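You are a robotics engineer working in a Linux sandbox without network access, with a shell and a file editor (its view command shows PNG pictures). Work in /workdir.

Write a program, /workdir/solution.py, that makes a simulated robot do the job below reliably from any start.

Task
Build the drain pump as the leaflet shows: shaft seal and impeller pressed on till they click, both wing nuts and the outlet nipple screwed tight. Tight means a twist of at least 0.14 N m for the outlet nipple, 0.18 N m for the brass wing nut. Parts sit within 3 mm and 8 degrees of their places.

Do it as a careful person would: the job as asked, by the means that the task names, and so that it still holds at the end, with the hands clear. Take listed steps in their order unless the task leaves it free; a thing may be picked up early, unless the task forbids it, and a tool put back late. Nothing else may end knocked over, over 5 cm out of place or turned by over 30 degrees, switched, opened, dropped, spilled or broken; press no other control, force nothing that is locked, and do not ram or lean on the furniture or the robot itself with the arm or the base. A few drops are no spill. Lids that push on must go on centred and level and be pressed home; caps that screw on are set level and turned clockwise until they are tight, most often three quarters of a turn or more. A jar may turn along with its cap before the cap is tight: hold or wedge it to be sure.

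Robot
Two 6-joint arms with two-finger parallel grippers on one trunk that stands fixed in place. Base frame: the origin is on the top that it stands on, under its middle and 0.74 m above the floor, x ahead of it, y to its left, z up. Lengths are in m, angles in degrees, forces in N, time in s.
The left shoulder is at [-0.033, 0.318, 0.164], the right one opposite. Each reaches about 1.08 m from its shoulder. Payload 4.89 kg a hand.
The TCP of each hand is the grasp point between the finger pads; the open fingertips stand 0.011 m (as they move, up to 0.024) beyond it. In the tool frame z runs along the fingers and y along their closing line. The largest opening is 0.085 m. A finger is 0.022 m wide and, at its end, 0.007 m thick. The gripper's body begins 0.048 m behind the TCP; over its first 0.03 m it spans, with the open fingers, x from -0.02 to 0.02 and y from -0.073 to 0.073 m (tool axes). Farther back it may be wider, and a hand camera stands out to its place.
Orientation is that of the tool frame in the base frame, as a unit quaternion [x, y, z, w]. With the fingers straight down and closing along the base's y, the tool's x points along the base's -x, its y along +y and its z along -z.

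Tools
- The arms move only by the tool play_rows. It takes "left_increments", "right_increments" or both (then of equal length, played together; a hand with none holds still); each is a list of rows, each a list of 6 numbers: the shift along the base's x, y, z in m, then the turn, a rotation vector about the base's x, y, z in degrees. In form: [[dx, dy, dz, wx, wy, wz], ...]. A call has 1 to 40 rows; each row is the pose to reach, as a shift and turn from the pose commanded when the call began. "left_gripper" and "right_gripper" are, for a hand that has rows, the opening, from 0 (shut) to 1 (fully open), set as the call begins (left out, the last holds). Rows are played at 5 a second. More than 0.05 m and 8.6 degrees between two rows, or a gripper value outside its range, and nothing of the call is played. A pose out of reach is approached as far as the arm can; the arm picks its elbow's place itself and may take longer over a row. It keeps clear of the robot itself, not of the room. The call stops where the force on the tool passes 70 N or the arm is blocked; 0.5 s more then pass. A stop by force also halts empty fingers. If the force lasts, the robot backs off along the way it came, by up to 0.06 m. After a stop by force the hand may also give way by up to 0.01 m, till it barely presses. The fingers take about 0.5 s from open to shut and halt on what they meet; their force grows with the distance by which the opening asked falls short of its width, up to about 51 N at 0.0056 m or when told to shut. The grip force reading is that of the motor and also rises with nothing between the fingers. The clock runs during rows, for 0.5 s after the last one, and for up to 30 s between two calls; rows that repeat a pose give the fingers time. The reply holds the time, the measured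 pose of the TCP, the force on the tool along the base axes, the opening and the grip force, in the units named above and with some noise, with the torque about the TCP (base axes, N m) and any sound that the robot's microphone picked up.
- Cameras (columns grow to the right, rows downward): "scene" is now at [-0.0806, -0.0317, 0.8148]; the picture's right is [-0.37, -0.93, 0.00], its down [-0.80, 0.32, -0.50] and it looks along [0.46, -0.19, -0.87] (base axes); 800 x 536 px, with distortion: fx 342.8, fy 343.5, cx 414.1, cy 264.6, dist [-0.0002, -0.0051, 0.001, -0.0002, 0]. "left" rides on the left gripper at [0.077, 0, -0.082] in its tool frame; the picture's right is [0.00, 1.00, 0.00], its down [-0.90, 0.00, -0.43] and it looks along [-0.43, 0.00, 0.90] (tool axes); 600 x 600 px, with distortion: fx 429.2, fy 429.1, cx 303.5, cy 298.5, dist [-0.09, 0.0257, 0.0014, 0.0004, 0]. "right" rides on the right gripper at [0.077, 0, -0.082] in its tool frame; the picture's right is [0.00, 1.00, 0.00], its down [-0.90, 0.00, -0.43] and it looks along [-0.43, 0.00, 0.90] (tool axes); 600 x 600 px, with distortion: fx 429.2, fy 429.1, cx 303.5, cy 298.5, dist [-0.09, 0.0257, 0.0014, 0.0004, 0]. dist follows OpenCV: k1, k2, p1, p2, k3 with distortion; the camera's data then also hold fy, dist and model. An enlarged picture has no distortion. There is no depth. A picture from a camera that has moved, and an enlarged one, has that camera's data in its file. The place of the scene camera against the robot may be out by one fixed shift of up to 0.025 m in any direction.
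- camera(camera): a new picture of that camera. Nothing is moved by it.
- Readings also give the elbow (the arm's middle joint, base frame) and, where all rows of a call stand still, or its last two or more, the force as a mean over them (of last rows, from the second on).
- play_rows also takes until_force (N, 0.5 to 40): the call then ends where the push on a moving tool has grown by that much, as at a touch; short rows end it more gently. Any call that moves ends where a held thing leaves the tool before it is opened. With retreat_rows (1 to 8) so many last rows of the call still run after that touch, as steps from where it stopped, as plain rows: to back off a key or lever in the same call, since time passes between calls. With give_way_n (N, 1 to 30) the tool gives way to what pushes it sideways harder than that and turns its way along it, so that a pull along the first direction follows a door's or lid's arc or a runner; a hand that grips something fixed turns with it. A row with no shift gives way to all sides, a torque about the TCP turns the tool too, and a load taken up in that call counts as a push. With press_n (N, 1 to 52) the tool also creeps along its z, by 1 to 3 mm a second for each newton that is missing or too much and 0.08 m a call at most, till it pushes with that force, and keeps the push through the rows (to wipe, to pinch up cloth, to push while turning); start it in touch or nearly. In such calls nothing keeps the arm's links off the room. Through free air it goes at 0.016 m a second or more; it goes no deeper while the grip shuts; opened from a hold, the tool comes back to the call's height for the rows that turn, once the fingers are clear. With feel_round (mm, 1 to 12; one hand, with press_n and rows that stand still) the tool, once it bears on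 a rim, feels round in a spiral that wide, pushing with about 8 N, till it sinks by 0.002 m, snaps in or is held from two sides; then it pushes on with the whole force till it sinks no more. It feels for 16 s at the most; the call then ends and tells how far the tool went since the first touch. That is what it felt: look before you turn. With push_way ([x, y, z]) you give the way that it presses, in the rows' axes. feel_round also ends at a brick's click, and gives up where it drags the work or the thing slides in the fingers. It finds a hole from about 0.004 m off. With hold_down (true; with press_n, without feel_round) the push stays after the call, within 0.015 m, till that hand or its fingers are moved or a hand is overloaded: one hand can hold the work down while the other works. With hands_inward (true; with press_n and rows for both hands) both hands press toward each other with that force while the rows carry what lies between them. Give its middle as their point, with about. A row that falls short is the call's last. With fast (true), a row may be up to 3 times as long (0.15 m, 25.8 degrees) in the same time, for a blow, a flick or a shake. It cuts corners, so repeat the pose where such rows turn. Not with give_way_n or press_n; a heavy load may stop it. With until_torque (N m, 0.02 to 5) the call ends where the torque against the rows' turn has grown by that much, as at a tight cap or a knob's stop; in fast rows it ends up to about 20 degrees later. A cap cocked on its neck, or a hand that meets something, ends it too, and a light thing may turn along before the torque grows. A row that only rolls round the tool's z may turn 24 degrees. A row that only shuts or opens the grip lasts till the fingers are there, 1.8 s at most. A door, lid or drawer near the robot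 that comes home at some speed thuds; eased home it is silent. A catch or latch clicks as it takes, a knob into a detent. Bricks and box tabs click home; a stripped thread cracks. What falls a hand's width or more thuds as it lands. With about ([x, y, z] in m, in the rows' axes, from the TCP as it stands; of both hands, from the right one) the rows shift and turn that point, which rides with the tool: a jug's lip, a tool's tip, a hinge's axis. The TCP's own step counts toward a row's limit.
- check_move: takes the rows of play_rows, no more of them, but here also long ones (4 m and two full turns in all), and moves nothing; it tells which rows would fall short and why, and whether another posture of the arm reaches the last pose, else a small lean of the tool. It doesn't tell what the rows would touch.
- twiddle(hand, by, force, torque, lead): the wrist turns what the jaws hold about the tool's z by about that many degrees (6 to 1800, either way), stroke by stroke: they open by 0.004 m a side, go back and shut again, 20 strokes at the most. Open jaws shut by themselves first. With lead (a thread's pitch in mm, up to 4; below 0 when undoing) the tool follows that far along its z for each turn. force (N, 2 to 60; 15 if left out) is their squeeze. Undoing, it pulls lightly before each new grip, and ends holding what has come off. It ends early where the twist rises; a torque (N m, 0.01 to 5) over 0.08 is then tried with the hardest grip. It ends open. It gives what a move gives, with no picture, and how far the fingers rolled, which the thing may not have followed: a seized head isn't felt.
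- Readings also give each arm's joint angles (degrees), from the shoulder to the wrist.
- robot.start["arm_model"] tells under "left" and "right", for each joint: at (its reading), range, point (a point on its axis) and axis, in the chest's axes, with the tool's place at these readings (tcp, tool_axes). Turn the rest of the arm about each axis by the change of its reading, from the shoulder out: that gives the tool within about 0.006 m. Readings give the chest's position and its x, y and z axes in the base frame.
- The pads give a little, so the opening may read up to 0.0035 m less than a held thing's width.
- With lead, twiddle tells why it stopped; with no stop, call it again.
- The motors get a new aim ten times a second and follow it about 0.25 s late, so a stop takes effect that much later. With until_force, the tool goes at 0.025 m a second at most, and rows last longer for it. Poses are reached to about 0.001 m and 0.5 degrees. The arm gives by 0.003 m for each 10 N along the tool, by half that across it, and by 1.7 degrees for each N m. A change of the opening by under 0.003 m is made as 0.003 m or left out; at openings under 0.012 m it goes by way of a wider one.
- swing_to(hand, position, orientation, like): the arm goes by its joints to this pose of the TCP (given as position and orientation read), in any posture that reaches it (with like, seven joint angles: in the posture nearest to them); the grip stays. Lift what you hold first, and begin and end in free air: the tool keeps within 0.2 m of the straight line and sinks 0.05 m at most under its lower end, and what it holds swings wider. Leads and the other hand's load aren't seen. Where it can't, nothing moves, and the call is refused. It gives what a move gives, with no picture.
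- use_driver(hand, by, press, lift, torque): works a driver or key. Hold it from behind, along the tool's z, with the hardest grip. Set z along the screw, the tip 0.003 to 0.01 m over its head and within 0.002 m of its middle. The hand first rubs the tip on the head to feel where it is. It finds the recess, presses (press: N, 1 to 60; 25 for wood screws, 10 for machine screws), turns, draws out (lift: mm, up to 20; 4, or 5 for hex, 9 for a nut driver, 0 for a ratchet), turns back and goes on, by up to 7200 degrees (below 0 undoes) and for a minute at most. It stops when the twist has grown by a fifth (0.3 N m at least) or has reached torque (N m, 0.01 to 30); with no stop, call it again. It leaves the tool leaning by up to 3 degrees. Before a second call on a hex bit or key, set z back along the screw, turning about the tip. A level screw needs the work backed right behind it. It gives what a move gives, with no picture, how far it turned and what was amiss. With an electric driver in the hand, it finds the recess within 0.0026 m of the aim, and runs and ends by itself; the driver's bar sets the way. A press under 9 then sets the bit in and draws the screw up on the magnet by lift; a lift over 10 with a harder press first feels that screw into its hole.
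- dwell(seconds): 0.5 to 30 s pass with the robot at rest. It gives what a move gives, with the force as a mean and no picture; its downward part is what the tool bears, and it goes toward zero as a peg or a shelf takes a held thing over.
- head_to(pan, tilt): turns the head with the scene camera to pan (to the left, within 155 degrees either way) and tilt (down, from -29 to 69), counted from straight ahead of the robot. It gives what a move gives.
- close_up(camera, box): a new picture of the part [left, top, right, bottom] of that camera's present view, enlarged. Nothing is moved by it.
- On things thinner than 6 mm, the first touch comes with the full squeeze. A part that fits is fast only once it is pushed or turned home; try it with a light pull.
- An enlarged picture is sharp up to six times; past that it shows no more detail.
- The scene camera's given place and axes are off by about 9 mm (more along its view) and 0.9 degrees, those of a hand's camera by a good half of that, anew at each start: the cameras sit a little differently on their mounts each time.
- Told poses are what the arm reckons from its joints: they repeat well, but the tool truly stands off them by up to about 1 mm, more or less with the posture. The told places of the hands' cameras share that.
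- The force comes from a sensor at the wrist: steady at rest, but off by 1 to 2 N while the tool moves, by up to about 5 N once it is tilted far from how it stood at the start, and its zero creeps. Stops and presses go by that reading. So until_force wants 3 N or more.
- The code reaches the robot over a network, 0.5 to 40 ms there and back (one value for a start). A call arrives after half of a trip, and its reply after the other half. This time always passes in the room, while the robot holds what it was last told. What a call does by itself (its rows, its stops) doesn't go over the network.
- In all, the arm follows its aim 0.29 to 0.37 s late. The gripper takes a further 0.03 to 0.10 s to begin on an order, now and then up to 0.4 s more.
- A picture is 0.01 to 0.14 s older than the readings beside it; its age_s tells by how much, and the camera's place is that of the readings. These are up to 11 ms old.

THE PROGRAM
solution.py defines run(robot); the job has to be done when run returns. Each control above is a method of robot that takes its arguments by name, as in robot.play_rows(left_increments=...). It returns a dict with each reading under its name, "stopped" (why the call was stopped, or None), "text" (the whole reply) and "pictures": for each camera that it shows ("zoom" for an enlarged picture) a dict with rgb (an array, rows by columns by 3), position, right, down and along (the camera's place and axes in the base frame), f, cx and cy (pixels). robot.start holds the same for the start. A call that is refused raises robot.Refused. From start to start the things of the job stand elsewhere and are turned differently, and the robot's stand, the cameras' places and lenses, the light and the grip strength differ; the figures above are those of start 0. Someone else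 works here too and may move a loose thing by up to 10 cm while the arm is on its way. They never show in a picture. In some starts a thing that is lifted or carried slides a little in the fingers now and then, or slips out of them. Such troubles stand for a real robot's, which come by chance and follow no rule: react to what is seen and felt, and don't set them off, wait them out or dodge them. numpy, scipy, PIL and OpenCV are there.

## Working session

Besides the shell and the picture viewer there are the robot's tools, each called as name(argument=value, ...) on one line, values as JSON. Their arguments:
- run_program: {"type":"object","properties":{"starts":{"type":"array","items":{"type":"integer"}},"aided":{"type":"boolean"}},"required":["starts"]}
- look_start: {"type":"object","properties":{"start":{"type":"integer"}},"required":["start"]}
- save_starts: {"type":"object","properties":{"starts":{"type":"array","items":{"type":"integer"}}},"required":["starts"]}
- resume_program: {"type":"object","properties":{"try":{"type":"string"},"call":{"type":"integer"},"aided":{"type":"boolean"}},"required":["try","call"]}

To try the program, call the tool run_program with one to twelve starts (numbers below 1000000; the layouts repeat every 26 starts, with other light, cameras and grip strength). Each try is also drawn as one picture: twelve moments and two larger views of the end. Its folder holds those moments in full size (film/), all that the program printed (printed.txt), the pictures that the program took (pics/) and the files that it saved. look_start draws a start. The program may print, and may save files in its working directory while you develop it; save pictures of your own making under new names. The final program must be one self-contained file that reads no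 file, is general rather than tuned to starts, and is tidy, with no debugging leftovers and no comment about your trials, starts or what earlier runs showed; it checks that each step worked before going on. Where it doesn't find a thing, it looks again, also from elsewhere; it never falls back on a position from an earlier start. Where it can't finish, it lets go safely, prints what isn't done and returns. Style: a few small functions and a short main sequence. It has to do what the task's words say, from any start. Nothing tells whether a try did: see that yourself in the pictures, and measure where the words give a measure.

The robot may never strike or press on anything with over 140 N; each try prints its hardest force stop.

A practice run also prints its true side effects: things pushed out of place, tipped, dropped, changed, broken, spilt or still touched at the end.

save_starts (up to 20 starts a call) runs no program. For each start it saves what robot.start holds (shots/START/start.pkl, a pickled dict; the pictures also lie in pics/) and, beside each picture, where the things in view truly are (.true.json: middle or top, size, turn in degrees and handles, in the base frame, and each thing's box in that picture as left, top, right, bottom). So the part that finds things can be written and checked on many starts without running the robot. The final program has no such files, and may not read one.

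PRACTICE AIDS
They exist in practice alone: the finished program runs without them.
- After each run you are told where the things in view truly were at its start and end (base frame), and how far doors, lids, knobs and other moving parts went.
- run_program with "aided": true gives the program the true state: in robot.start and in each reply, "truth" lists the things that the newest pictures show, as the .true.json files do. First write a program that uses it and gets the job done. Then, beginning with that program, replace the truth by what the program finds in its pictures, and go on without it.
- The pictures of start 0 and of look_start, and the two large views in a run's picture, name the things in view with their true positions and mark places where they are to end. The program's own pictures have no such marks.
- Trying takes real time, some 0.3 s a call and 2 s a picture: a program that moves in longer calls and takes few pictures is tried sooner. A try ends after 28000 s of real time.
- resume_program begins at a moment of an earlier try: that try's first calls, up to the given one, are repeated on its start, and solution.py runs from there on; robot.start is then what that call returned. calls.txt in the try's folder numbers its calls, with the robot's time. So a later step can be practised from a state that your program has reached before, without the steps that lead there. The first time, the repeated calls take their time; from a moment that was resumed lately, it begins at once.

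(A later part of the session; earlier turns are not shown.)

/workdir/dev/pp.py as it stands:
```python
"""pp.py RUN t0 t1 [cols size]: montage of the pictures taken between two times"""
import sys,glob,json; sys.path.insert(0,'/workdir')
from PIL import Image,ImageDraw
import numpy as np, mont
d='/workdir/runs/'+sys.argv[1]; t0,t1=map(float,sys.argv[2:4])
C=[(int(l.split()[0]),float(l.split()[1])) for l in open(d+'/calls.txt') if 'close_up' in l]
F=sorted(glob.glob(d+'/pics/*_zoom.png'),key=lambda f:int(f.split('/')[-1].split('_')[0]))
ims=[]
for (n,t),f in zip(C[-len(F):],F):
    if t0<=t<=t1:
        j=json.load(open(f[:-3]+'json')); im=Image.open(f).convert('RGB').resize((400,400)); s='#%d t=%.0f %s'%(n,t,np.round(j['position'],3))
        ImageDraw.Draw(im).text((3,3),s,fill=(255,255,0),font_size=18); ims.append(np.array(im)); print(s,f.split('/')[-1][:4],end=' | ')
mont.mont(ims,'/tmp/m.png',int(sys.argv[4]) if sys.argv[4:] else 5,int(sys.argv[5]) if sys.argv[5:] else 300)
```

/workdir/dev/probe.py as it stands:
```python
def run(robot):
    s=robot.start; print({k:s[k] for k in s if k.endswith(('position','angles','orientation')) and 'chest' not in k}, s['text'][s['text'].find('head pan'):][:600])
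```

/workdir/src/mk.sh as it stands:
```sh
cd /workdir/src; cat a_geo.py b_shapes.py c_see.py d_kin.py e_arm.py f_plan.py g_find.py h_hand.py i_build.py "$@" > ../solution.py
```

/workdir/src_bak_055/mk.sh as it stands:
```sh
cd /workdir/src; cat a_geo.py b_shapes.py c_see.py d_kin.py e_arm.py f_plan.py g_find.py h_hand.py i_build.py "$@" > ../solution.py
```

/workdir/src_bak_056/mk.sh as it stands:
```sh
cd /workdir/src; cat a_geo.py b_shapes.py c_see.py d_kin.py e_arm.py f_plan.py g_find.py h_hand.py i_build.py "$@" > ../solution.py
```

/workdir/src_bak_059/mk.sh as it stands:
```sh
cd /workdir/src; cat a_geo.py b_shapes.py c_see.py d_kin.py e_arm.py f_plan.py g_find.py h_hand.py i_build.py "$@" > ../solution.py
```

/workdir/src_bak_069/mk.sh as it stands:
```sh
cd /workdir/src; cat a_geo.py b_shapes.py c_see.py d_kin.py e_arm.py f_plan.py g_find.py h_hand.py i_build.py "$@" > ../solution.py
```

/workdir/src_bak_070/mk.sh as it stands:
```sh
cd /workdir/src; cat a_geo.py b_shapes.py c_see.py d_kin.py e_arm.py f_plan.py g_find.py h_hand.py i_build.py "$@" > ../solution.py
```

View /workdir/runs/069_start145/film.png

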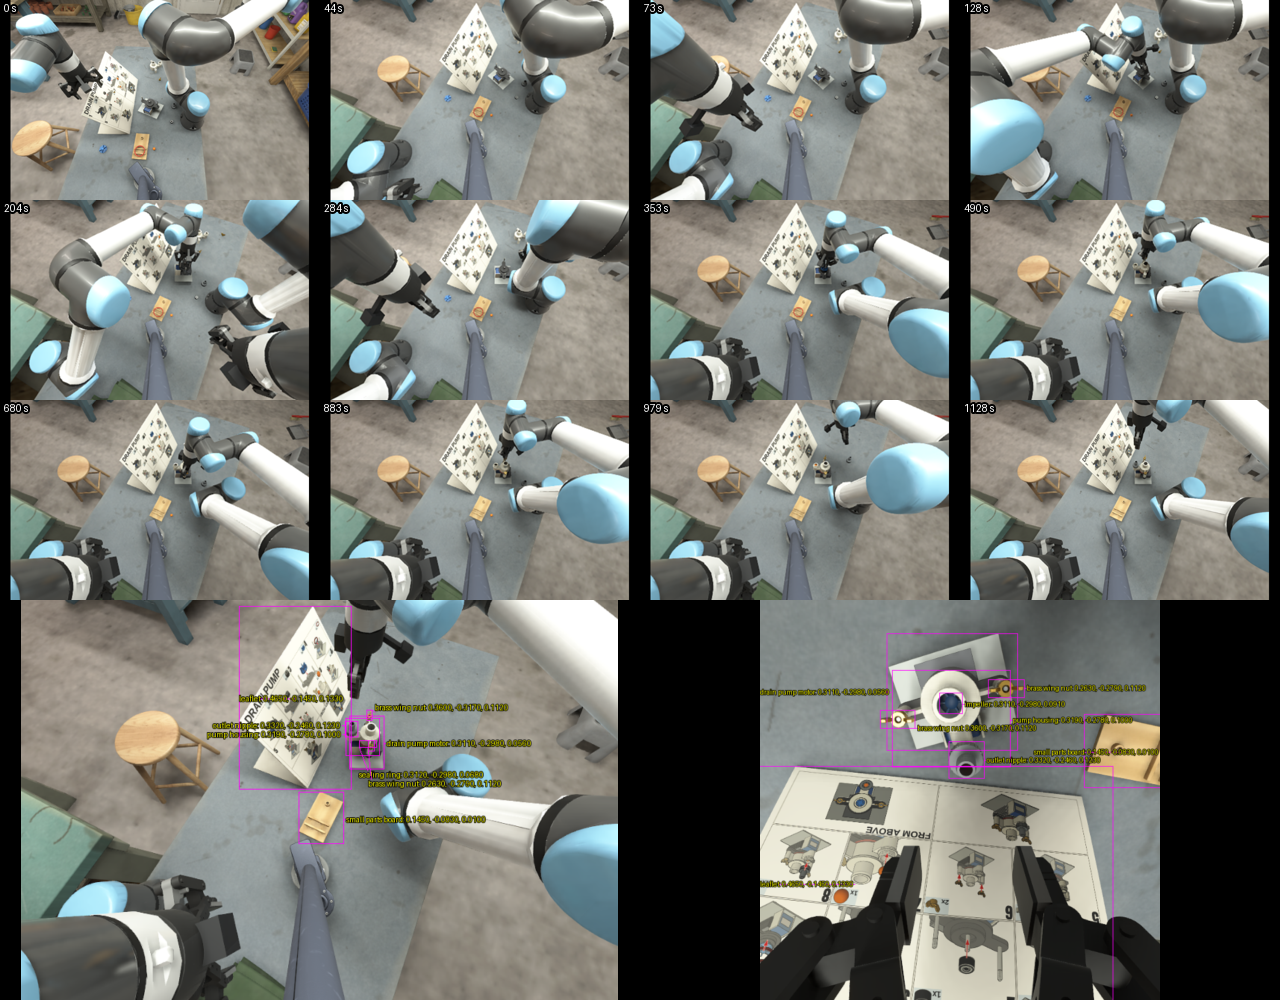

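```bash
cd /workdir && cp dev/probe.py solution.py; sed -n 36,100p src/e_arm.py; awk '$2>100 && $2<420' runs/069_start141/calls.txt | awk '{printf "%s:%s:%s ", $1,$2,substr($4,1,2)}'; python dev/pp.py 069_start141 150 330 8 190 >/dev/null
```

```text
    @property
    def balls(self):
        return body(self.hand, self.joints, self.width, self.load)[0]

    def play(self, rows, width=None, **options):
        """Plays rows; tells why they were stopped, if they were."""
        options[f'{self.hand}_increments'], carried = np.asarray(rows, float).tolist(), self.holding
        if width is not None:
            self.asked = float(np.clip(width, 0, OPEN))
            options[f'{self.hand}_gripper'] = self.asked / OPEN
        try:
            self.reply = self.robot.play_rows(**options)
        except self.robot.Refused as refusal:
            raise Trouble(f'a move of the {self.hand} arm was refused') from refusal
        self.clicks += bool(re.search('heard:.*(snap|click)', self.reply['text']))
        if carried:
            self.held.pose = self.pose @ self.hold
        if carried and not self.holding:
            raise Trouble(f'the {self.held.name} slipped from the fingers')
        return self.reply['stopped']

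    def grip(self, width):
        return self.play(np.zeros((3, 6)), width)

    def shift(self, row, step=0.02, **options):
        """Goes straight by a shift and turn, in rows of the given length."""
        count = min(int(max(norm(row[:3]) / step, norm(row[3:]) / 7)) + 1, 39)
        return self.play(np.minimum(np.arange(1, count + 2) / count, 1)[:, None] * row, **options)

    def lift(self, height, step=0.02, **options):
        return self.shift(np.array([0, 0, height, 0, 0, 0]), step, **options)

    def line(self, goal, step=0.02, **options):
        return self.shift(difference(self.pose, goal), step, **options)

    def follow(self, path, width=None):
        """Goes through rows of joint angles that lie close together."""
        tools = links(self.hand, path)[-1]
        steps = np.array([difference(a, b) for a, b in zip(tools, tools[1:])])
        stride = 0.022 if self.held else 0.038
        effort = np.r_[0, np.cumsum(np.max([norm(steps[:, :3], axis=1) / stride, norm(steps[:, 3:], axis=1) / 7,
                                            abs(np.diff(path, axis=0))[:, :3].max(1) / 5], 0))]
        marks = np.linspace(0, effort[-1], int(effort[-1]) + 2)[1:]
        rows = links(self.hand, np.transpose([np.interp([*marks, marks[-1]], effort, angles) for angles in path.T]))[-1]
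        for chunk in np.array_split(rows, len(rows) // 24 + 1):
            if self.play(difference(self.pose, chunk), width) or not alike(self.pose, chunk[-1], 0.01, 5):
                reached = norm(difference(self.pose, rows) / (0.038, 0.038, 0.038, 7, 7, 7), axis=1).argmin()
                self.missed.append(rows[-1])
                for row in rows[reached::-1][:4]:
                    self.line(row, 0.04)
                raise Trouble(f'the {self.hand} arm was held up on its way')

    def expect(self, goal):
        """Checks that the tool got to a pose, and notes it if not."""
        if not alike(self.pose, goal, 0.004, 3):
            self.missed.append(goal)
            raise Trouble(f'the {self.hand} hand did not get where it should')

    def zoom(self, point=None, radius=None):
        """A picture from the hand's camera, enlarged to a radius round a point if one is given."""
        box = np.array([0, 0, 600, 600])
        if point is not None:
            offset = carry(inv(self.pose), point) - CAMERA
            depth = offset @ SIGHT
            pixel = 300 + 429 * np.array([offset[1], offset @ np.cross(SIGHT, (0, 1, 0))]) / depth
40:101.5:pl 41:101.5:cl 42:105.0:pl 43:106.0:pl 44:107.4:pl 45:108.8:pl 46:108.8:cl 47:112.4:pl 48:114.6:pl 49:114.6:cl 50:115.8:pl 51:117.8:pl 52:119.2:pl 53:121.0:pl 54:123.0:pl 55:125.9:pl 56:130.5:pl 57:130.6:cl 58:134.0:pl 59:134.0:cl 60:135.3:pl 61:138.4:pl 62:138.4:cl 63:142.8:pl 64:146.8:pl 65:146.8:cl 66:152.8:pl 67:154.1:pl 68:157.3:pl 69:157.3:cl 70:157.5:cl 71:159.9:pl 72:162.3:pl 73:162.4:cl 74:164.2:pl 75:165.2:pl 76:166.7:pl 77:168.1:pl 78:168.1:cl 79:169.8:pl 80:173.4:pl 81:173.4:cl 82:174.5:pl 83:176.5:pl 84:177.9:pl 85:179.7:pl 86:182.3:pl 87:187.2:pl 88:187.2:cl 89:187.2:cl 90:188.9:pl 91:189.0:cl 92:190.8:pl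 93:191.8:pl 94:193.2:pl 95:194.6:pl 96:194.6:cl 97:198.5:pl 98:198.5:cl 99:198.5:cl 100:198.6:cl 101:200.2:pl 102:200.2:cl 103:200.2:cl 104:200.3:cl 105:201.6:pl 106:203.0:pl 107:203.0:cl 108:208.6:pl 109:209.6:pl 110:210.9:pl 111:210.9:cl 112:212.6:pl 113:215.8:pl 114:215.8:cl 115:216.9:pl 116:218.7:pl 117:220.1:pl 118:221.9:pl 119:225.0:pl 120:226.0:pl 121:228.2:pl 122:228.2:cl 123:228.2:cl 124:230.0:pl 125:230.0:cl 126:231.8:pl 127:232.9:pl 128:234.5:pl 129:235.9:pl 130:235.9:cl 131:239.8:pl 132:239.8:cl 133:239.9:cl 134:239.9:cl 135:241.3:pl 136:241.3:cl 137:241.4:cl 138:241.4:cl 139:242.7:pl 140:244.0:pl 141:244.0:cl 142:250.9:pl 143:251.9:pl 144:253.2:pl 145:254.6:pl 146:256.4:pl 147:257.6:pl 148:257.6:cl 149:257.6:cl 150:259.6:pl 151:261.8:pl 152:264.0:pl 153:265.4:pl 154:268.1:pl 155:272.4:pl 156:272.4:cl 157:272.4:cl 158:274.4:pl 159:274.5:cl 160:276.3:pl 161:277.3:pl 162:278.8:pl 163:280.2:pl 164:280.2:cl 165:282.4:pl 166:282.4:cl 167:283.5:pl 168:285.5:pl 169:286.9:pl 170:288.7:pl 171:290.1:pl 172:290.1:cl 173:290.1:cl 174:291.8:pl 175:291.8:cl 176:298.2:pl 177:299.2:pl 178:300.7:pl 179:302.1:pl 180:302.1:cl 181:306.4:pl 182:306.4:cl 183:306.4:cl 184:306.4:cl 185:307.9:pl 186:307.9:cl 187:307.9:cl 188:307.9:cl 189:309.2:pl 190:310.5:pl 191:310.6:cl 192:313.4:pl 193:314.4:pl 194:315.6:pl 195:317.0:pl 196:318.9:pl 197:320.2:pl 198:320.2:cl 199:320.2:cl 200:321.8:pl 201:323.1:pl 202:325.4:pl 203:327.6:pl 204:329.0:pl 205:332.6:pl 206:334.0:pl 207:337.7:pl 208:337.7:cl 209:337.7:cl 210:339.8:pl 211:339.8:cl 212:341.4:pl 213:342.5:pl 214:343.5:pl 215:344.9:pl 216:346.4:pl 217:347.8:pl 218:349.4:pl 219:354.0:pl 220:355.1:pl 221:356.5:pl 222:357.9:pl 223:359.8:pl 224:362.1:pl 225:365.2:pl 226:365.2:cl 227:365.2:cl 228:367.2:pl 229:367.2:cl 230:368.8:pl 231:369.9:pl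 232:370.9:pl 233:371.9:pl 234:373.0:pl 235:374.4:pl 236:375.8:pl 237:379.3:pl 238:379.3:cl 239:379.4:cl 240:380.9:pl 241:380.9:cl 242:381.0:cl 243:382.2:pl 244:384.1:pl 245:385.5:pl 246:387.4:pl 247:387.4:cl 248:388.7:pl 249:391.1:pl 250:391.2:cl 251:391.2:cl 252:392.7:pl 253:394.4:pl 254:395.8:pl 255:397.2:pl 256:398.2:pl 257:399.3:pl 258:402.1:pl 259:403.5:pl 260:404.9:pl 261:406.4:pl 262:407.4:pl 263:410.4:pl 264:411.6:pl 265:412.8:pl 266:414.3:pl 267:415.5:pl 268:415.5:cl 269:417.2:pl 
```

resume_program(try="069_start145", call=37)

```text
start 145: the program ran to its end; ended at 96 s after 0 calls; force stops 0; side effects: none; picture: runs/071_start145/film.png
truly, at the start (base frame, m): drain pump motor middle [0.295, -0.278, 0.056], turned -157.0 degrees; sealing ring middle [0.124, -0.061, 0.022], turned -46.0 degrees; pump housing middle [0.562, -0.549, 0.029], turned -21.0 degrees; check ball middle [0.082, -0.127, 0.008], turned 126.0 degrees; shaft seal middle [0.133, -0.313, 0.006], turned -120.0 degrees; impeller middle [0.276, 0.086, 0.007], turned -99.0 degrees; brass wing nut middle [0.44, -0.483, 0.009], turned 111.0 degrees; brass wing nut middle [0.522, -0.716, 0.009], turned -147.0 degrees; outlet nipple middle [0.201, -0.399, 0.02], turned 138.0 degrees; leaflet middle [0.465, -0.145, 0.133], turned -43.0 degrees; small parts board middle [0.145, -0.083, 0.01], turned -46.0 degrees
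truly, at the end (base frame, m): drain pump motor middle [0.295, -0.278, 0.056], turned -157.0 degrees; sealing ring middle [0.124, -0.061, 0.022], turned -46.0 degrees; pump housing middle [0.562, -0.549, 0.029], turned -21.0 degrees; check ball middle [0.082, -0.127, 0.008], turned 126.0 degrees; shaft seal middle [0.133, -0.313, 0.006], turned -120.0 degrees; impeller middle [0.276, 0.086, 0.007], turned -99.0 degrees; brass wing nut middle [0.44, -0.483, 0.009], turned 111.0 degrees; brass wing nut middle [0.522, -0.716, 0.009], turned -147.0 degrees; outlet nipple middle [0.201, -0.399, 0.02], turned 138.0 degrees; leaflet middle [0.465, -0.145, 0.133], turned -43.0 degrees; small parts board middle [0.145, -0.083, 0.01], turned -46.0 degrees
{'left_position': [0.3251, -0.2621, 0.2178], 'left_orientation': [0.908, 0.418, -0.001, 0.008], 'left_joint angles': [58.1, 32.6, 0.0, 66.9, 100.3, 89.8, -72.4], 'right_position': [0.2677, -0.6759, 0.4202], 'right_orientation': [0.608, 0.794, -0.002, 0.003], 'right_joint angles': [-74.9, -24.5, 0.0, 98.1, 73.9, 90.0, 0.0]} head pan, tilt: [-20.1, 68.7]
```

```bash
cd /workdir && sh src/mk.sh
```

```text
(no output)
```

View /tmp/m.png

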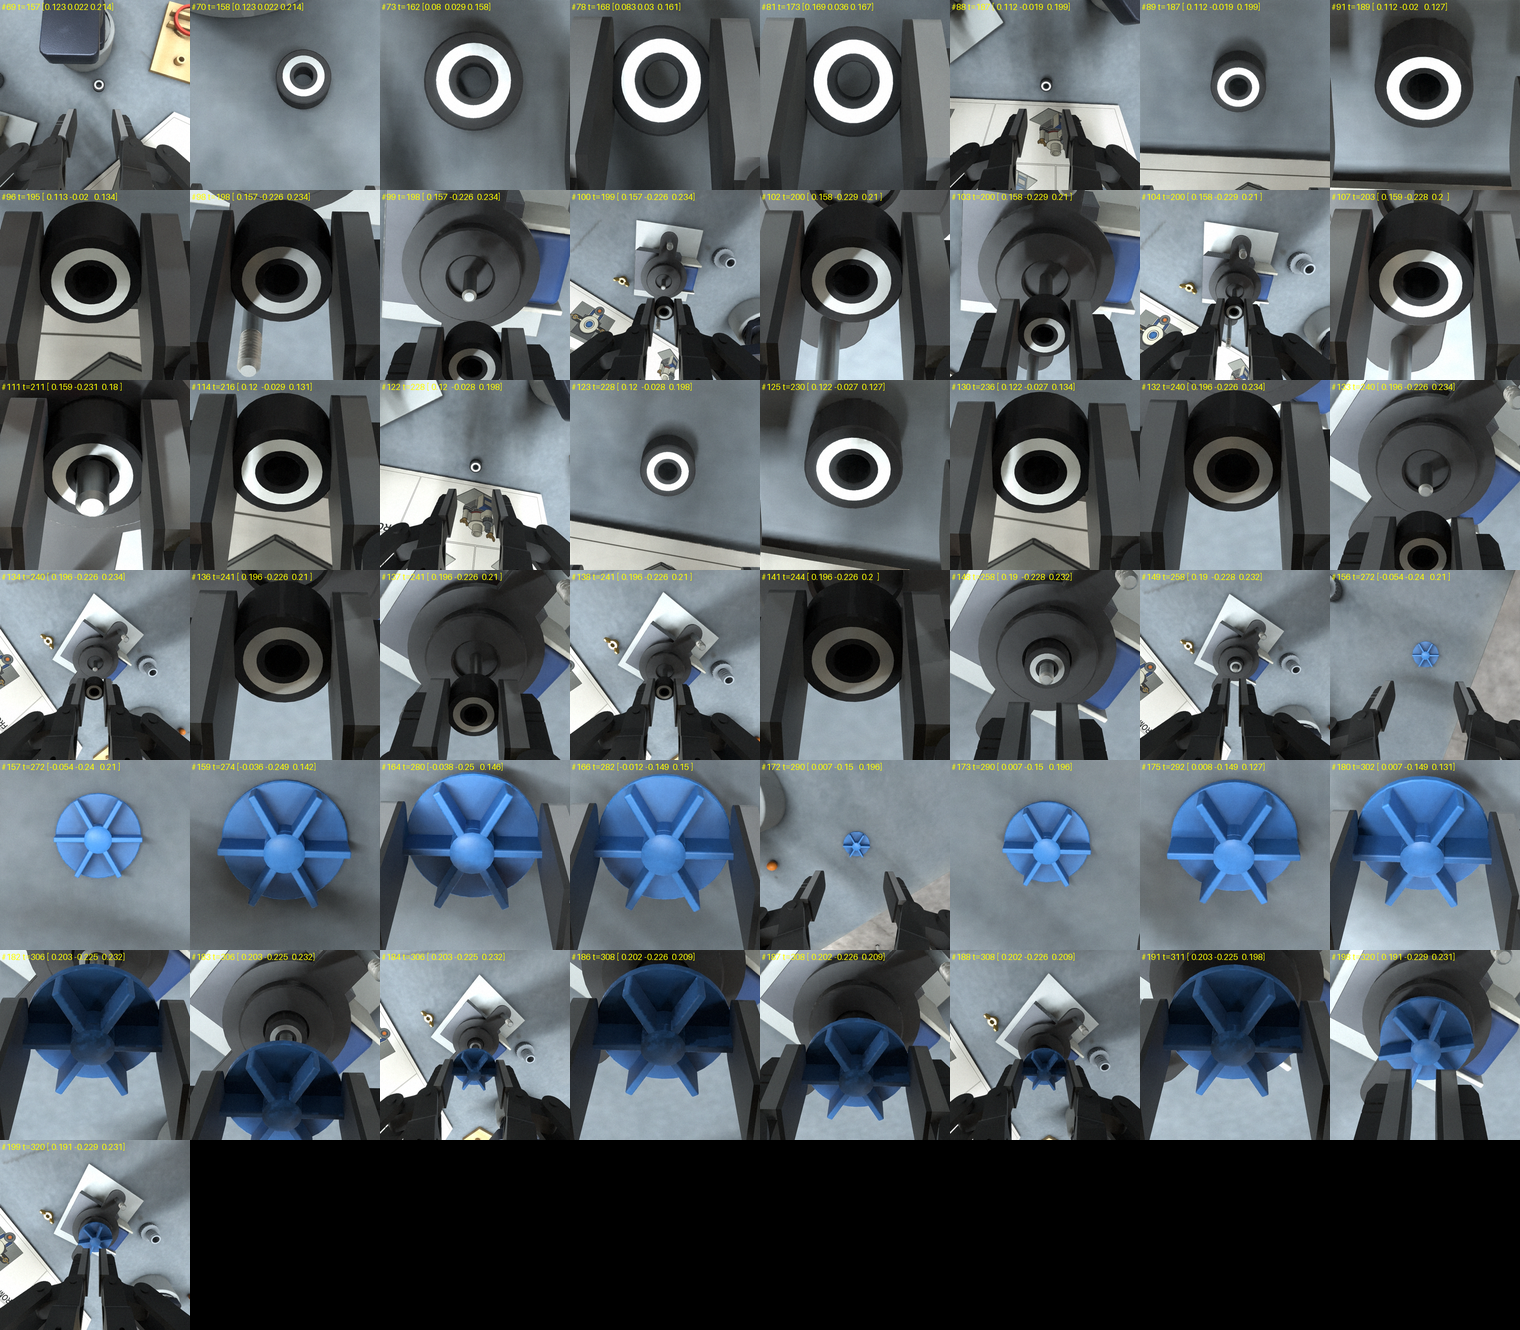

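```bash
cd /workdir; sh src/mk.sh; wc -l solution.py; sed -n 1,135p src/i_build.py
```

```text
2156 solution.py


# ---------------------------------------------------------------- putting parts on the pump

SEAL_SEAT, IMPELLER_SEAT, RING_SEAT, HOUSING_SEAT = (0, 0, 71), (0, 0, 83), (0, 0, 65.5), (0, 0, 71.2)
NUT_SEATS, BALL_SEAT, NIPPLE_SEAT = ((-STUD, 0, 102.4), (STUD, 0, 102.4)), (0, OUTLET, 96), (0, OUTLET, 103)
SHAFT_TOP, STUD_TOP, OUTLET_TOP = 93.7, 111, 113.2
ANY_TURN = range(0, 360, 10)


def on_pump(bench, seat, height=None):
    """The pose of a seat (mm in the motor's frame), or of the place at another height over it."""
    return bench.pump.pose @ frame(np.array([*seat[:2], seat[2] if height is None else height]) * MM)


def sees_pump(bench, seat, reach, turns=(0,)):
    """Measures the pump from the builder's hand, most closely round a seat; tells whether it is there."""
    arm = bench.builder
    views = [bench.look(arm, on_pump(bench, seat)[:3, 3], 0.045), bench.look(arm)]
    for view in views:
        view.screens = [arm.held] if arm.held else []
    return track(views, bench.pump, reach, turns)


def hover(bench, seat, hold, turns, roll=None, width=None):
    """Goes high over a seat, with the wrist near a roll if one is given, and finds the pump; gives the turn taken."""
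    arm = bench.builder
    for _ in range(3):
        high = on_pump(bench, seat, bench.pump.shape.height / MM + 15)
        poses = np.array([high @ spin(turn) @ inv(hold) for turn in turns])
        costs = 0 if roll is None else abs(joints_for(arm.hand, poses)[:, 5] - roll) / 10
        options = [[backed(pose), pose] for pose in poses]
        plan = choose(bench, arm, options, costs, width or arm.width, arm.load, [bench.pump])
        if not plan:
            raise Trouble('the hand cannot get over the pump')
        go(bench, plan, plan.poses[-1], width)
        if arm.held:
            check_hold(bench, arm)
        if sees_pump(bench, seat, 0.02, range(-20, 21, 2)):
            return heading(inv(high) @ plan.poses[-1] @ hold)
        lose(bench, bench.pump)
        survey(bench, ['motor'])
        if not bench.named('motor'):
            bench.things.append(bench.pump)
        bench.pump = bench.named('motor')[0]
    raise Trouble('the pump could not be measured')


def bring_over(arm, place, turn):
    """Brings the held part to a place, at a turn to it or, with None, turned as it is."""
    goal = place @ spin(heading(inv(place) @ arm.held.pose) if turn is None else turn) @ inv(arm.hold)
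    go_straight(arm, goal)
    arm.expect(goal)


def line_up(bench, seat, entry, turns=ANY_TURN, roll=None):
    """Brings the held part level over its seat, just above the height at which it first touches."""
    arm = bench.builder
    turn = hover(bench, seat, arm.hold, turns, roll)
    turn = None if turns is ANY_TURN else turn
    bring_over(arm, on_pump(bench, seat, entry + 8), turn)
    check_hold(bench, arm, closely=True)
    if not sees_pump(bench, seat, 0.002):
        raise Trouble(f'the {arm.held.name} could not be lined up')
    bring_over(arm, on_pump(bench, seat, entry + 2.5), turn)


def stands_over(bench, height):
    """Whether the held part stands over a height (mm), also after a look at whether it has slid in the fingers."""
    arm = bench.builder
    if arm.held.pose[2, 3] > height * MM:
        measure_hold(bench, arm)
    return arm.held.pose[2, 3] > height * MM


def sink(bench, height, force=5):
    """Lowers the held part to rest at a height (mm), feeling round for the hole if it stands on the rim."""
    arm = bench.builder
    lower(arm, height * MM, force)
    if stands_over(bench, height + 6):
        arm.play(np.zeros((4, 6)), press_n=8, feel_round=3)
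        arm.lift(3 * MM)
        lower(arm, height * MM, force)
    if stands_over(bench, height + 2.5):
        raise Trouble(f'the {arm.held.name} does not go down to its seat')


def add(bench, part, seat):
    """Makes a part a piece of the pump; one whose turn is not fixed counts as a plain post."""
    pump, kind, shape = bench.pump, part.kind, part.shape
    if kind.period in (60, 180):
        shape = Shape(solids=[post(shape.radius / MM, 0, shape.height / MM)])
    pump.shape = pump.shape.plus(shape, np.array(seat) * MM)
    pump.kind = pump.kind._replace(shape=pump.shape)
    if part.name in ('impeller', 'housing'):
        skin, *circles = ((radius, height + seat[2]) for radius, height in (kind.skin, *kind.circles))
        pump.kind = pump.kind._replace(circles=circles, skin=skin, tint=kind.tint)


def stand_motor(bench):
    bench.pump = make_handy(bench, 'motor')


def lay_on_shaft(bench, name, seat):
    fetch(bench, name)
    bench.builder.clicks = 0
    line_up(bench, seat, SHAFT_TOP)
    sink(bench, seat[2] + 1)
    add(bench, release(bench.builder), seat)


def press_home(bench, seat, height):
    """Presses on a part of this height (mm) on the shaft, with the fingers astride the shaft, till it clicks."""
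    arm, width = bench.builder, 0.009
    tips = inv(rise(fingertips(width)) @ DOWN)
    turn = spin(hover(bench, seat, tips, ANY_TURN, width=width))
    arm.line(on_pump(bench, seat, max(seat[2] + height, SHAFT_TOP) + 6) @ turn @ inv(tips))
    arm.lift((seat[2] + height - 3) * MM - (arm.pose @ tips)[2, 3], 0.0025, until_force=5)
    for force in (25, 38, 52):
        arm.play(np.zeros((8, 6)), press_n=force)
        if arm.clicks:
            break
    arm.lift(0.04)
    if not arm.clicks:
        raise Trouble('there was no click')


def red_on_seat(bench):
    """The share of the ring's seat that the builder's camera sees as red."""
    seat, shares = on_pump(bench, RING_SEAT), []
    view = bench.look(bench.builder, seat[:3, 3], 0.04)
    view.screens = [bench.pump]
    for radius in (25.4, 28):
        points = carry(seat, rim(radius, 5)[:, :3] * MM)
        red, green, _ = view.colours(points[None])[0].T
```

```bash
cd /workdir && sh src/mk.sh && awk 'length>120' solution.py | wc -l && cp -r src src_bak_072
```

```text
0
```

run_program(starts=[149,151,155,159,161,164,167,166,158,160,169,124])

```text
start 149: the program ran to its end; ended at 1010 s after 668 calls; force stops 0; side effects: none; picture: runs/072_start149/film.png
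truly, at the start (base frame, m): drain pump motor middle [0.213, -0.339, 0.056], turned -106.0 degrees; sealing ring middle [0.134, -0.058, 0.022], turned -9.0 degrees; pump housing middle [0.664, -0.525, 0.029], turned 134.0 degrees; check ball middle [0.26, -0.444, 0.008], turned -28.0 degrees; shaft seal middle [0.209, -0.183, 0.006], turned 35.0 degrees; impeller middle [0.085, -0.233, 0.007], turned -134.0 degrees; brass wing nut middle [0.481, -0.411, 0.009], turned -123.0 degrees; brass wing nut middle [0.319, -0.397, 0.009], turned 27.0 degrees; outlet nipple middle [0.604, -0.609, 0.02], turned 172.0 degrees; leaflet middle [0.519, -0.159, 0.133], turned -41.0 degrees; small parts board middle [0.164, -0.063, 0.01], turned -9.0 degrees
truly, at the end (base frame, m): drain pump motor middle [0.323, -0.271, 0.056], turned 120.0 degrees; sealing ring middle [0.323, -0.271, 0.068], turned 28.0 degrees; pump housing middle [0.341, -0.261, 0.1], turned 120.0 degrees; check ball middle [0.371, -0.244, 0.103], turned -44.0 degrees; impeller middle [0.323, -0.271, 0.091], turned -10.0 degrees; brass wing nut middle [0.349, -0.316, 0.112], turned 118.0 degrees; brass wing nut middle [0.297, -0.226, 0.112], turned -30.0 degrees; outlet nipple middle [0.371, -0.244, 0.123], turned -2.0 degrees; leaflet middle [0.519, -0.159, 0.133], turned -41.0 degrees; small parts board middle [0.164, -0.063, 0.01], turned -9.0 degrees
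The pump is built.

start 151: the program ran to its end; ended at 1034 s after 680 calls; force stops 0; side effects: none; picture: runs/072_start151/film.png
truly, at the start (base frame, m): drain pump motor middle [0.246, -0.392, 0.056], turned -81.0 degrees; sealing ring middle [0.147, -0.089, 0.022], turned -53.0 degrees; pump housing middle [0.711, -0.428, 0.029], turned -61.0 degrees; check ball middle [0.242, -0.058, 0.008], turned -29.0 degrees; shaft seal middle [0.239, -0.225, 0.006], turned -57.0 degrees; impeller middle [-0.037, -0.287, 0.007], turned -57.0 degrees; brass wing nut middle [0.536, -0.451, 0.009], turned -119.0 degrees; brass wing nut middle [0.395, -0.434, 0.009], turned -20.0 degrees; outlet nipple middle [0.288, -0.587, 0.02], turned -122.0 degrees; leaflet middle [0.516, -0.146, 0.133], turned -41.0 degrees; small parts board middle [0.165, -0.113, 0.01], turned -53.0 degrees
truly, at the end (base frame, m): drain pump motor middle [0.35, -0.299, 0.056], turned -128.0 degrees; sealing ring middle [0.351, -0.299, 0.068], turned -37.0 degrees; pump housing middle [0.333, -0.286, 0.1], turned -128.0 degrees; impeller middle [0.35, -0.299, 0.091], turned 62.0 degrees; brass wing nut middle [0.318, -0.34, 0.112], turned 30.0 degrees; brass wing nut middle [0.382, -0.258, 0.112], turned 86.0 degrees; outlet nipple middle [0.306, -0.265, 0.123], turned -41.0 degrees; leaflet middle [0.516, -0.146, 0.133], turned -41.0 degrees; small parts board middle [0.165, -0.113, 0.01], turned -53.0 degrees
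The pump is built.

start 155: the program ran to its end; ended at 1194 s after 711 calls; force stops 0; side effects: none; picture: runs/072_start155/film.png
truly, at the start (base frame, m): drain pump motor middle [0.218, -0.371, 0.056], turned -124.0 degrees; sealing ring middle [0.238, -0.126, 0.022], turned -47.0 degrees; pump housing middle [0.689, -0.463, 0.029], turned 92.0 degrees; check ball middle [0.11, 0.014, 0.008], turned -169.0 degrees; shaft seal middle [0.3, -0.51, 0.006], turned -123.0 degrees; impeller middle [0.009, -0.31, 0.007], turned 113.0 degrees; brass wing nut middle [0.45, -0.584, 0.009], turned -6.0 degrees; brass wing nut middle [0.579, -0.561, 0.009], turned -8.0 degrees; outlet nipple middle [0.388, -0.522, 0.02], turned 83.0 degrees; leaflet middle [0.478, -0.103, 0.133], turned -43.0 degrees; small parts board middle [0.258, -0.148, 0.01], turned -47.0 degrees
truly, at the end (base frame, m): drain pump motor middle [0.349, -0.357, 0.056], turned -168.0 degrees; sealing ring middle [0.35, -0.358, 0.068], turned -78.0 degrees; pump housing middle [0.346, -0.337, 0.1], turned -168.0 degrees; impeller middle [0.349, -0.357, 0.091], turned -18.0 degrees; brass wing nut middle [0.299, -0.368, 0.112], turned 130.0 degrees; brass wing nut middle [0.4, -0.347, 0.112], turned 142.0 degrees; outlet nipple middle [0.339, -0.303, 0.123], turned 139.0 degrees; leaflet middle [0.478, -0.103, 0.133], turned -43.0 degrees; small parts board middle [0.258, -0.148, 0.01], turned -47.0 degrees; folded green shorts middle [-0.277, 0.287, 0.008], turned -46.0 degrees
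Setback: the nut was not where it had been seen.
The pump is built.

start 159: the program ran to its end; ended at 1020 s after 644 calls; force stops 0; side effects: none; picture: runs/072_start159/film.png
truly, at the start (base frame, m): drain pump motor middle [0.257, -0.524, 0.056], turned -168.0 degrees; sealing ring middle [0.16, -0.153, 0.022], turned -57.0 degrees; pump housing middle [0.647, -0.384, 0.029], turned -148.0 degrees; check ball middle [0.101, -0.111, 0.008], turned -120.0 degrees; shaft seal middle [0.293, -0.373, 0.006], turned -63.0 degrees; impeller middle [0.255, -0.271, 0.007], turned 143.0 degrees; brass wing nut middle [0.365, -0.333, 0.009], turned 168.0 degrees; brass wing nut middle [0.373, -0.474, 0.009], turned -39.0 degrees; outlet nipple middle [0.53, -0.514, 0.02], turned -137.0 degrees; leaflet middle [0.408, -0.092, 0.133], turned -42.0 degrees; small parts board middle [0.176, -0.179, 0.01], turned -57.0 degrees
truly, at the end (base frame, m): drain pump motor middle [0.322, -0.538, 0.056], turned 150.0 degrees; sealing ring middle [0.322, -0.538, 0.068], turned 79.0 degrees; pump housing middle [0.332, -0.52, 0.1], turned 150.0 degrees; check ball middle [0.35, -0.491, 0.103], turned 169.0 degrees; impeller middle [0.322, -0.538, 0.091], turned -51.0 degrees; brass wing nut middle [0.367, -0.564, 0.112], turned -83.0 degrees; brass wing nut middle [0.277, -0.511, 0.112], turned 98.0 degrees; outlet nipple middle [0.35, -0.49, 0.123], turned -109.0 degrees
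Setback: the nipple was not under the hand.
Setback: the nipple was not where it had been seen.
The pump is built.

start 161: the program ran to its end; ended at 988 s after 642 calls; force stops 0; side effects: none; picture: runs/072_start161/film.png
truly, at the start (base frame, m): drain pump motor middle [0.297, -0.376, 0.056], turned 29.0 degrees; sealing ring middle [0.095, -0.2, 0.022], turned -53.0 degrees; pump housing middle [0.596, -0.571, 0.029], turned -98.0 degrees; check ball middle [0.263, -0.133, 0.008], turned 177.0 degrees; shaft seal middle [0.3, -0.031, 0.006], turned -131.0 degrees; brass wing nut middle [0.414, -0.417, 0.009], turned -97.0 degrees; brass wing nut middle [0.453, -0.465, 0.009], turned 49.0 degrees; outlet nipple middle [0.405, -0.303, 0.02], turned -75.0 degrees; leaflet middle [0.517, -0.182, 0.133], turned -40.0 degrees
truly, at the end (base frame, m): drain pump motor middle [0.351, -0.508, 0.056], turned -65.0 degrees; sealing ring middle [0.351, -0.507, 0.068], turned -162.0 degrees; pump housing middle [0.331, -0.517, 0.1], turned -65.0 degrees; check ball middle [0.301, -0.532, 0.103], turned -174.0 degrees; impeller middle [0.351, -0.508, 0.091], turned 105.0 degrees; brass wing nut middle [0.373, -0.555, 0.112], turned 85.0 degrees; brass wing nut middle [0.328, -0.46, 0.112], turned -82.0 degrees; outlet nipple middle [0.3, -0.531, 0.123], turned 5.0 degrees
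The pump is built.

start 164: the program ran to its end; ended at 1184 s after 688 calls; force stops 0; side effects: none; picture: runs/072_start164/film.png
truly, at the start (base frame, m): drain pump motor middle [0.173, -0.295, 0.056], turned -38.0 degrees; sealing ring middle [0.16, -0.012, 0.022], turned -48.0 degrees; pump housing middle [0.564, -0.693, 0.029], turned -89.0 degrees; check ball middle [0.283, -0.208, 0.008], turned 155.0 degrees; impeller middle [0.377, -0.263, 0.007], turned -51.0 degrees; outlet nipple middle [0.471, -0.394, 0.02], turned 142.0 degrees; leaflet middle [0.466, -0.087, 0.133], turned -43.0 degrees; small parts board middle [0.18, -0.035, 0.01], turned -48.0 degrees
truly, at the end (base frame, m): drain pump motor middle [0.35, -0.393, 0.056], turned 5.0 degrees; sealing ring middle [0.35, -0.393, 0.068], turned 88.0 degrees; pump housing middle [0.353, -0.414, 0.1], turned 5.0 degrees; check ball middle [0.357, -0.448, 0.103], turned 127.0 degrees; impeller middle [0.35, -0.393, 0.091], turned -85.0 degrees; brass wing nut middle [0.402, -0.388, 0.112], turned 123.0 degrees; brass wing nut middle [0.299, -0.398, 0.112], turned -71.0 degrees; outlet nipple middle [0.356, -0.449, 0.123], turned 144.0 degrees; leaflet middle [0.466, -0.087, 0.133], turned -43.0 degrees
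The pump is built.

start 167: the program ran to its end; ended at 1116 s after 706 calls; force stops 0; side effects: none; picture: runs/072_start167/film.png
truly, at the start (base frame, m): drain pump motor middle [0.141, -0.276, 0.056], turned -106.0 degrees; sealing ring middle [-0.035, 0.182, 0.022], turned -18.0 degrees; pump housing middle [0.373, -0.29, 0.029], turned 137.0 degrees; impeller middle [-0.085, -0.223, 0.007], turned 60.0 degrees; brass wing nut middle [0.258, -0.138, 0.009], turned -39.0 degrees; brass wing nut middle [0.258, -0.377, 0.009], turned -112.0 degrees; outlet nipple middle [0.068, -0.151, 0.02], turned -65.0 degrees; leaflet middle [0.323, 0.046, 0.133], turned -51.0 degrees
truly, at the end (base frame, m): drain pump motor middle [0.169, -0.149, 0.056], turned -107.0 degrees; sealing ring middle [0.17, -0.148, 0.068], turned -38.0 degrees; pump housing middle [0.149, -0.142, 0.1], turned -107.0 degrees; impeller middle [0.169, -0.149, 0.091], turned 83.0 degrees; brass wing nut middle [0.184, -0.099, 0.112], turned -5.0 degrees; brass wing nut middle [0.153, -0.198, 0.112], turned 174.0 degrees; outlet nipple middle [0.116, -0.132, 0.123], turned 142.0 degrees; leaflet middle [0.323, 0.046, 0.133], turned -51.0 degrees; small parts board middle [-0.006, 0.173, 0.01], turned -18.0 degrees
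The pump is built.

start 166: the program ran to its end; ended at 1154 s after 735 calls; force stops 0; side effects: none; picture: runs/072_start166/film.png
truly, at the start (base frame, m): drain pump motor middle [0.197, 0.079, 0.056], turned -93.0 degrees; sealing ring middle [-0.034, -0.263, 0.022], turned 53.0 degrees; pump housing middle [0.167, 0.303, 0.029], turned -104.0 degrees; check ball middle [0.105, -0.037, 0.008], turned -38.0 degrees; shaft seal middle [0.273, -0.132, 0.006], turned 167.0 degrees; impeller middle [0.174, -0.097, 0.007], turned 59.0 degrees; brass wing nut middle [0.096, 0.016, 0.009], turned 97.0 degrees; brass wing nut middle [0.044, 0.282, 0.009], turned 162.0 degrees; outlet nipple middle [0.067, 0.127, 0.02], turned -49.0 degrees
truly, at the end (base frame, m): drain pump motor middle [0.195, 0.081, 0.056], turned -95.0 degrees; sealing ring middle [0.196, 0.082, 0.068], turned -45.0 degrees; pump housing middle [0.174, 0.083, 0.1], turned -95.0 degrees; check ball middle [0.139, 0.087, 0.103], turned -46.0 degrees; impeller middle [0.195, 0.081, 0.091], turned -5.0 degrees; brass wing nut middle [0.2, 0.133, 0.112], turned -149.0 degrees; brass wing nut middle [0.19, 0.029, 0.112], turned 10.0 degrees; outlet nipple middle [0.14, 0.087, 0.123], turned 73.0 degrees; leaflet middle [-0.174, 0.079, 0.133], turned 85.0 degrees
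Setback: the right hand did not get where it should.
Setback: the right hand did not get where it should.
The pump is built.

start 158: the program ran to its end; ended at 1179 s after 728 calls; force stops 2, the hardest at 70 N; side effects: none; picture: runs/072_start158/film.png
truly, at the start (base frame, m): drain pump motor middle [0.311, -0.342, 0.056], turned -43.0 degrees; sealing ring middle [0.185, -0.013, 0.022], turned -44.0 degrees; pump housing middle [0.516, -0.481, 0.029], turned -7.0 degrees; check ball middle [0.069, -0.277, 0.008], turned 179.0 degrees; shaft seal middle [0.016, -0.224, 0.006], turned -21.0 degrees; impeller middle [0.185, -0.253, 0.007], turned 117.0 degrees; brass wing nut middle [0.569, -0.633, 0.009], turned 1.0 degrees; brass wing nut middle [0.324, -0.48, 0.009], turned 155.0 degrees; outlet nipple middle [0.143, -0.333, 0.02], turned -69.0 degrees; leaflet middle [0.504, -0.166, 0.133], turned -47.0 degrees; small parts board middle [0.207, -0.034, 0.01], turned -44.0 degrees
truly, at the end (base frame, m): drain pump motor middle [0.31, -0.343, 0.056], turned -44.0 degrees; sealing ring middle [0.31, -0.343, 0.068], turned 43.0 degrees; pump housing middle [0.295, -0.359, 0.1], turned -43.0 degrees; check ball middle [0.272, -0.384, 0.103], turned 129.0 degrees; impeller middle [0.31, -0.343, 0.091], turned 165.0 degrees; brass wing nut middle [0.272, -0.307, 0.112], turned -35.0 degrees; brass wing nut middle [0.347, -0.379, 0.112], turned 116.0 degrees; outlet nipple middle [0.272, -0.384, 0.123], turned -130.0 degrees; leaflet middle [0.504, -0.166, 0.133], turned -47.0 degrees
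The pump is built.

start 160: the program ran to its end; ended at 650 s after 389 calls; force stops 0; side effects: none; picture: runs/072_start160/film.png
truly, at the start (base frame, m): drain pump motor middle [0.216, 0.003, 0.056], turned 109.0 degrees; sealing ring middle [-0.047, -0.217, 0.022], turned 86.0 degrees; pump housing middle [0.008, 0.147, 0.029], turned -113.0 degrees; check ball middle [0.139, -0.119, 0.008], turned -85.0 degrees; shaft seal middle [0.132, 0.116, 0.006], turned 4.0 degrees; impeller middle [0.078, -0.182, 0.007], turned 168.0 degrees; brass wing nut middle [0.03, 0.284, 0.009], turned -79.0 degrees; brass wing nut middle [0.194, 0.14, 0.009], turned 52.0 degrees; outlet nipple middle [0.126, 0.213, 0.02], turned 129.0 degrees
truly, at the end (base frame, m): drain pump motor middle [0.217, 0.001, 0.056], turned 109.0 degrees; sealing ring middle [0.216, 0.002, 0.069], turned 99.0 degrees; pump housing middle [0.237, 0.008, 0.1], turned 109.0 degrees; check ball middle [0.023, -0.051, 0.008], turned 47.0 degrees; impeller middle [0.217, 0.001, 0.091], turned -122.0 degrees; brass wing nut middle [0.032, 0.274, 0.009], turned -79.0 degrees; brass wing nut middle [0.233, -0.048, 0.113], turned 139.0 degrees; outlet nipple middle [0.126, 0.213, 0.02], turned 129.0 degrees; leaflet middle [-0.181, 0.113, 0.133], turned 90.0 degrees
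Setback: the seal slipped from the fingers.
Setback: the ring slipped from the fingers.
Setback: the right arm was held up on its way.
Setback: the left hand did not get where it should.
Setback: the right arm has no free way.
Setback: the right arm has no free way.
Setback: the right arm has no free way.
Setback: the right arm has no free way.
Setback: the right arm has no free way.
Setback: the right arm has no free way.
Setback: the right arm has no free way.
Setback: the right arm has no free way.
Setback: the right arm has no free way.
Setback: the right arm has no free way.
Gave up: the right arm has no free way. Not done: start the second wing nut; run the second wing nut down; tighten the wing nuts; put the ball in; start the nipple; run the nipple down; tighten the nipple.

start 169: the program ran to its end; ended at 1046 s after 670 calls; force stops 0; side effects: none; picture: runs/072_start169/film.png
truly, at the start (base frame, m): drain pump motor middle [0.225, -0.172, 0.056], turned -34.0 degrees; sealing ring middle [0.06, 0.137, 0.022], turned -69.0 degrees; pump housing middle [0.587, -0.354, 0.029], turned -31.0 degrees; check ball middle [0.136, -0.292, 0.008], turned 30.0 degrees; shaft seal middle [0.089, -0.142, 0.006], turned -89.0 degrees; impeller middle [0.162, -0.043, 0.007], turned 38.0 degrees; brass wing nut middle [0.106, -0.249, 0.009], turned -111.0 degrees; brass wing nut middle [0.433, -0.399, 0.009], turned -98.0 degrees; leaflet middle [0.408, -0.031, 0.133], turned -48.0 degrees
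truly, at the end (base frame, m): drain pump motor middle [0.224, -0.17, 0.056], turned -35.0 degrees; sealing ring middle [0.225, -0.17, 0.068], turned -5.0 degrees; pump housing middle [0.213, -0.187, 0.1], turned -35.0 degrees; check ball middle [0.193, -0.215, 0.103], turned 1.0 degrees; impeller middle [0.224, -0.17, 0.091], turned 75.0 degrees; brass wing nut middle [0.267, -0.2, 0.112], turned -26.0 degrees; brass wing nut middle [0.182, -0.141, 0.112], turned -171.0 degrees; outlet nipple middle [0.193, -0.216, 0.123], turned 42.0 degrees; leaflet middle [0.408, -0.031, 0.133], turned -48.0 degrees; small parts board middle [0.071, 0.109, 0.01], turned -69.0 degrees
Setback: the seal was not under the hand.
Setback: the seal was not where it had been seen.
The pump is built.

start 124: the program ran to its end; ended at 1012 s after 654 calls; force stops 0; side effects: none; picture: runs/072_start124/film.png
truly, at the start (base frame, m): drain pump motor middle [0.322, -0.326, 0.056], turned 59.0 degrees; sealing ring middle [0.16, -0.079, 0.022], turned -42.0 degrees; pump housing middle [0.509, -0.395, 0.029], turned 68.0 degrees; check ball middle [0.148, 0.012, 0.008], turned 35.0 degrees; shaft seal middle [0.241, -0.189, 0.006], turned -92.0 degrees; impeller middle [0.178, -0.211, 0.007], turned 135.0 degrees; brass wing nut middle [0.694, -0.56, 0.009], turned 30.0 degrees; outlet nipple middle [0.356, -0.641, 0.02], turned 35.0 degrees; leaflet middle [0.499, -0.108, 0.133], turned -45.0 degrees; small parts board middle [0.183, -0.1, 0.01], turned -42.0 degrees
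truly, at the end (base frame, m): drain pump motor middle [0.324, -0.329, 0.056], turned 57.0 degrees; sealing ring middle [0.324, -0.329, 0.068], turned -42.0 degrees; pump housing middle [0.342, -0.341, 0.1], turned 57.0 degrees; check ball middle [0.372, -0.359, 0.103], turned -103.0 degrees; shaft seal middle [0.324, -0.329, 0.077], turned -174.0 degrees; impeller middle [0.324, -0.329, 0.091], turned 107.0 degrees; brass wing nut middle [0.296, -0.372, 0.112], turned 123.0 degrees; brass wing nut middle [0.353, -0.285, 0.112], turned -45.0 degrees; outlet nipple middle [0.371, -0.359, 0.123], turned -28.0 degrees; leaflet middle [0.499, -0.108, 0.133], turned -45.0 degrees; small parts board middle [0.183, -0.1, 0.01], turned -42.0 degrees
Setback: the nut was not under the hand.
Setback: the nut was not where it had been seen.
The pump is built.
```

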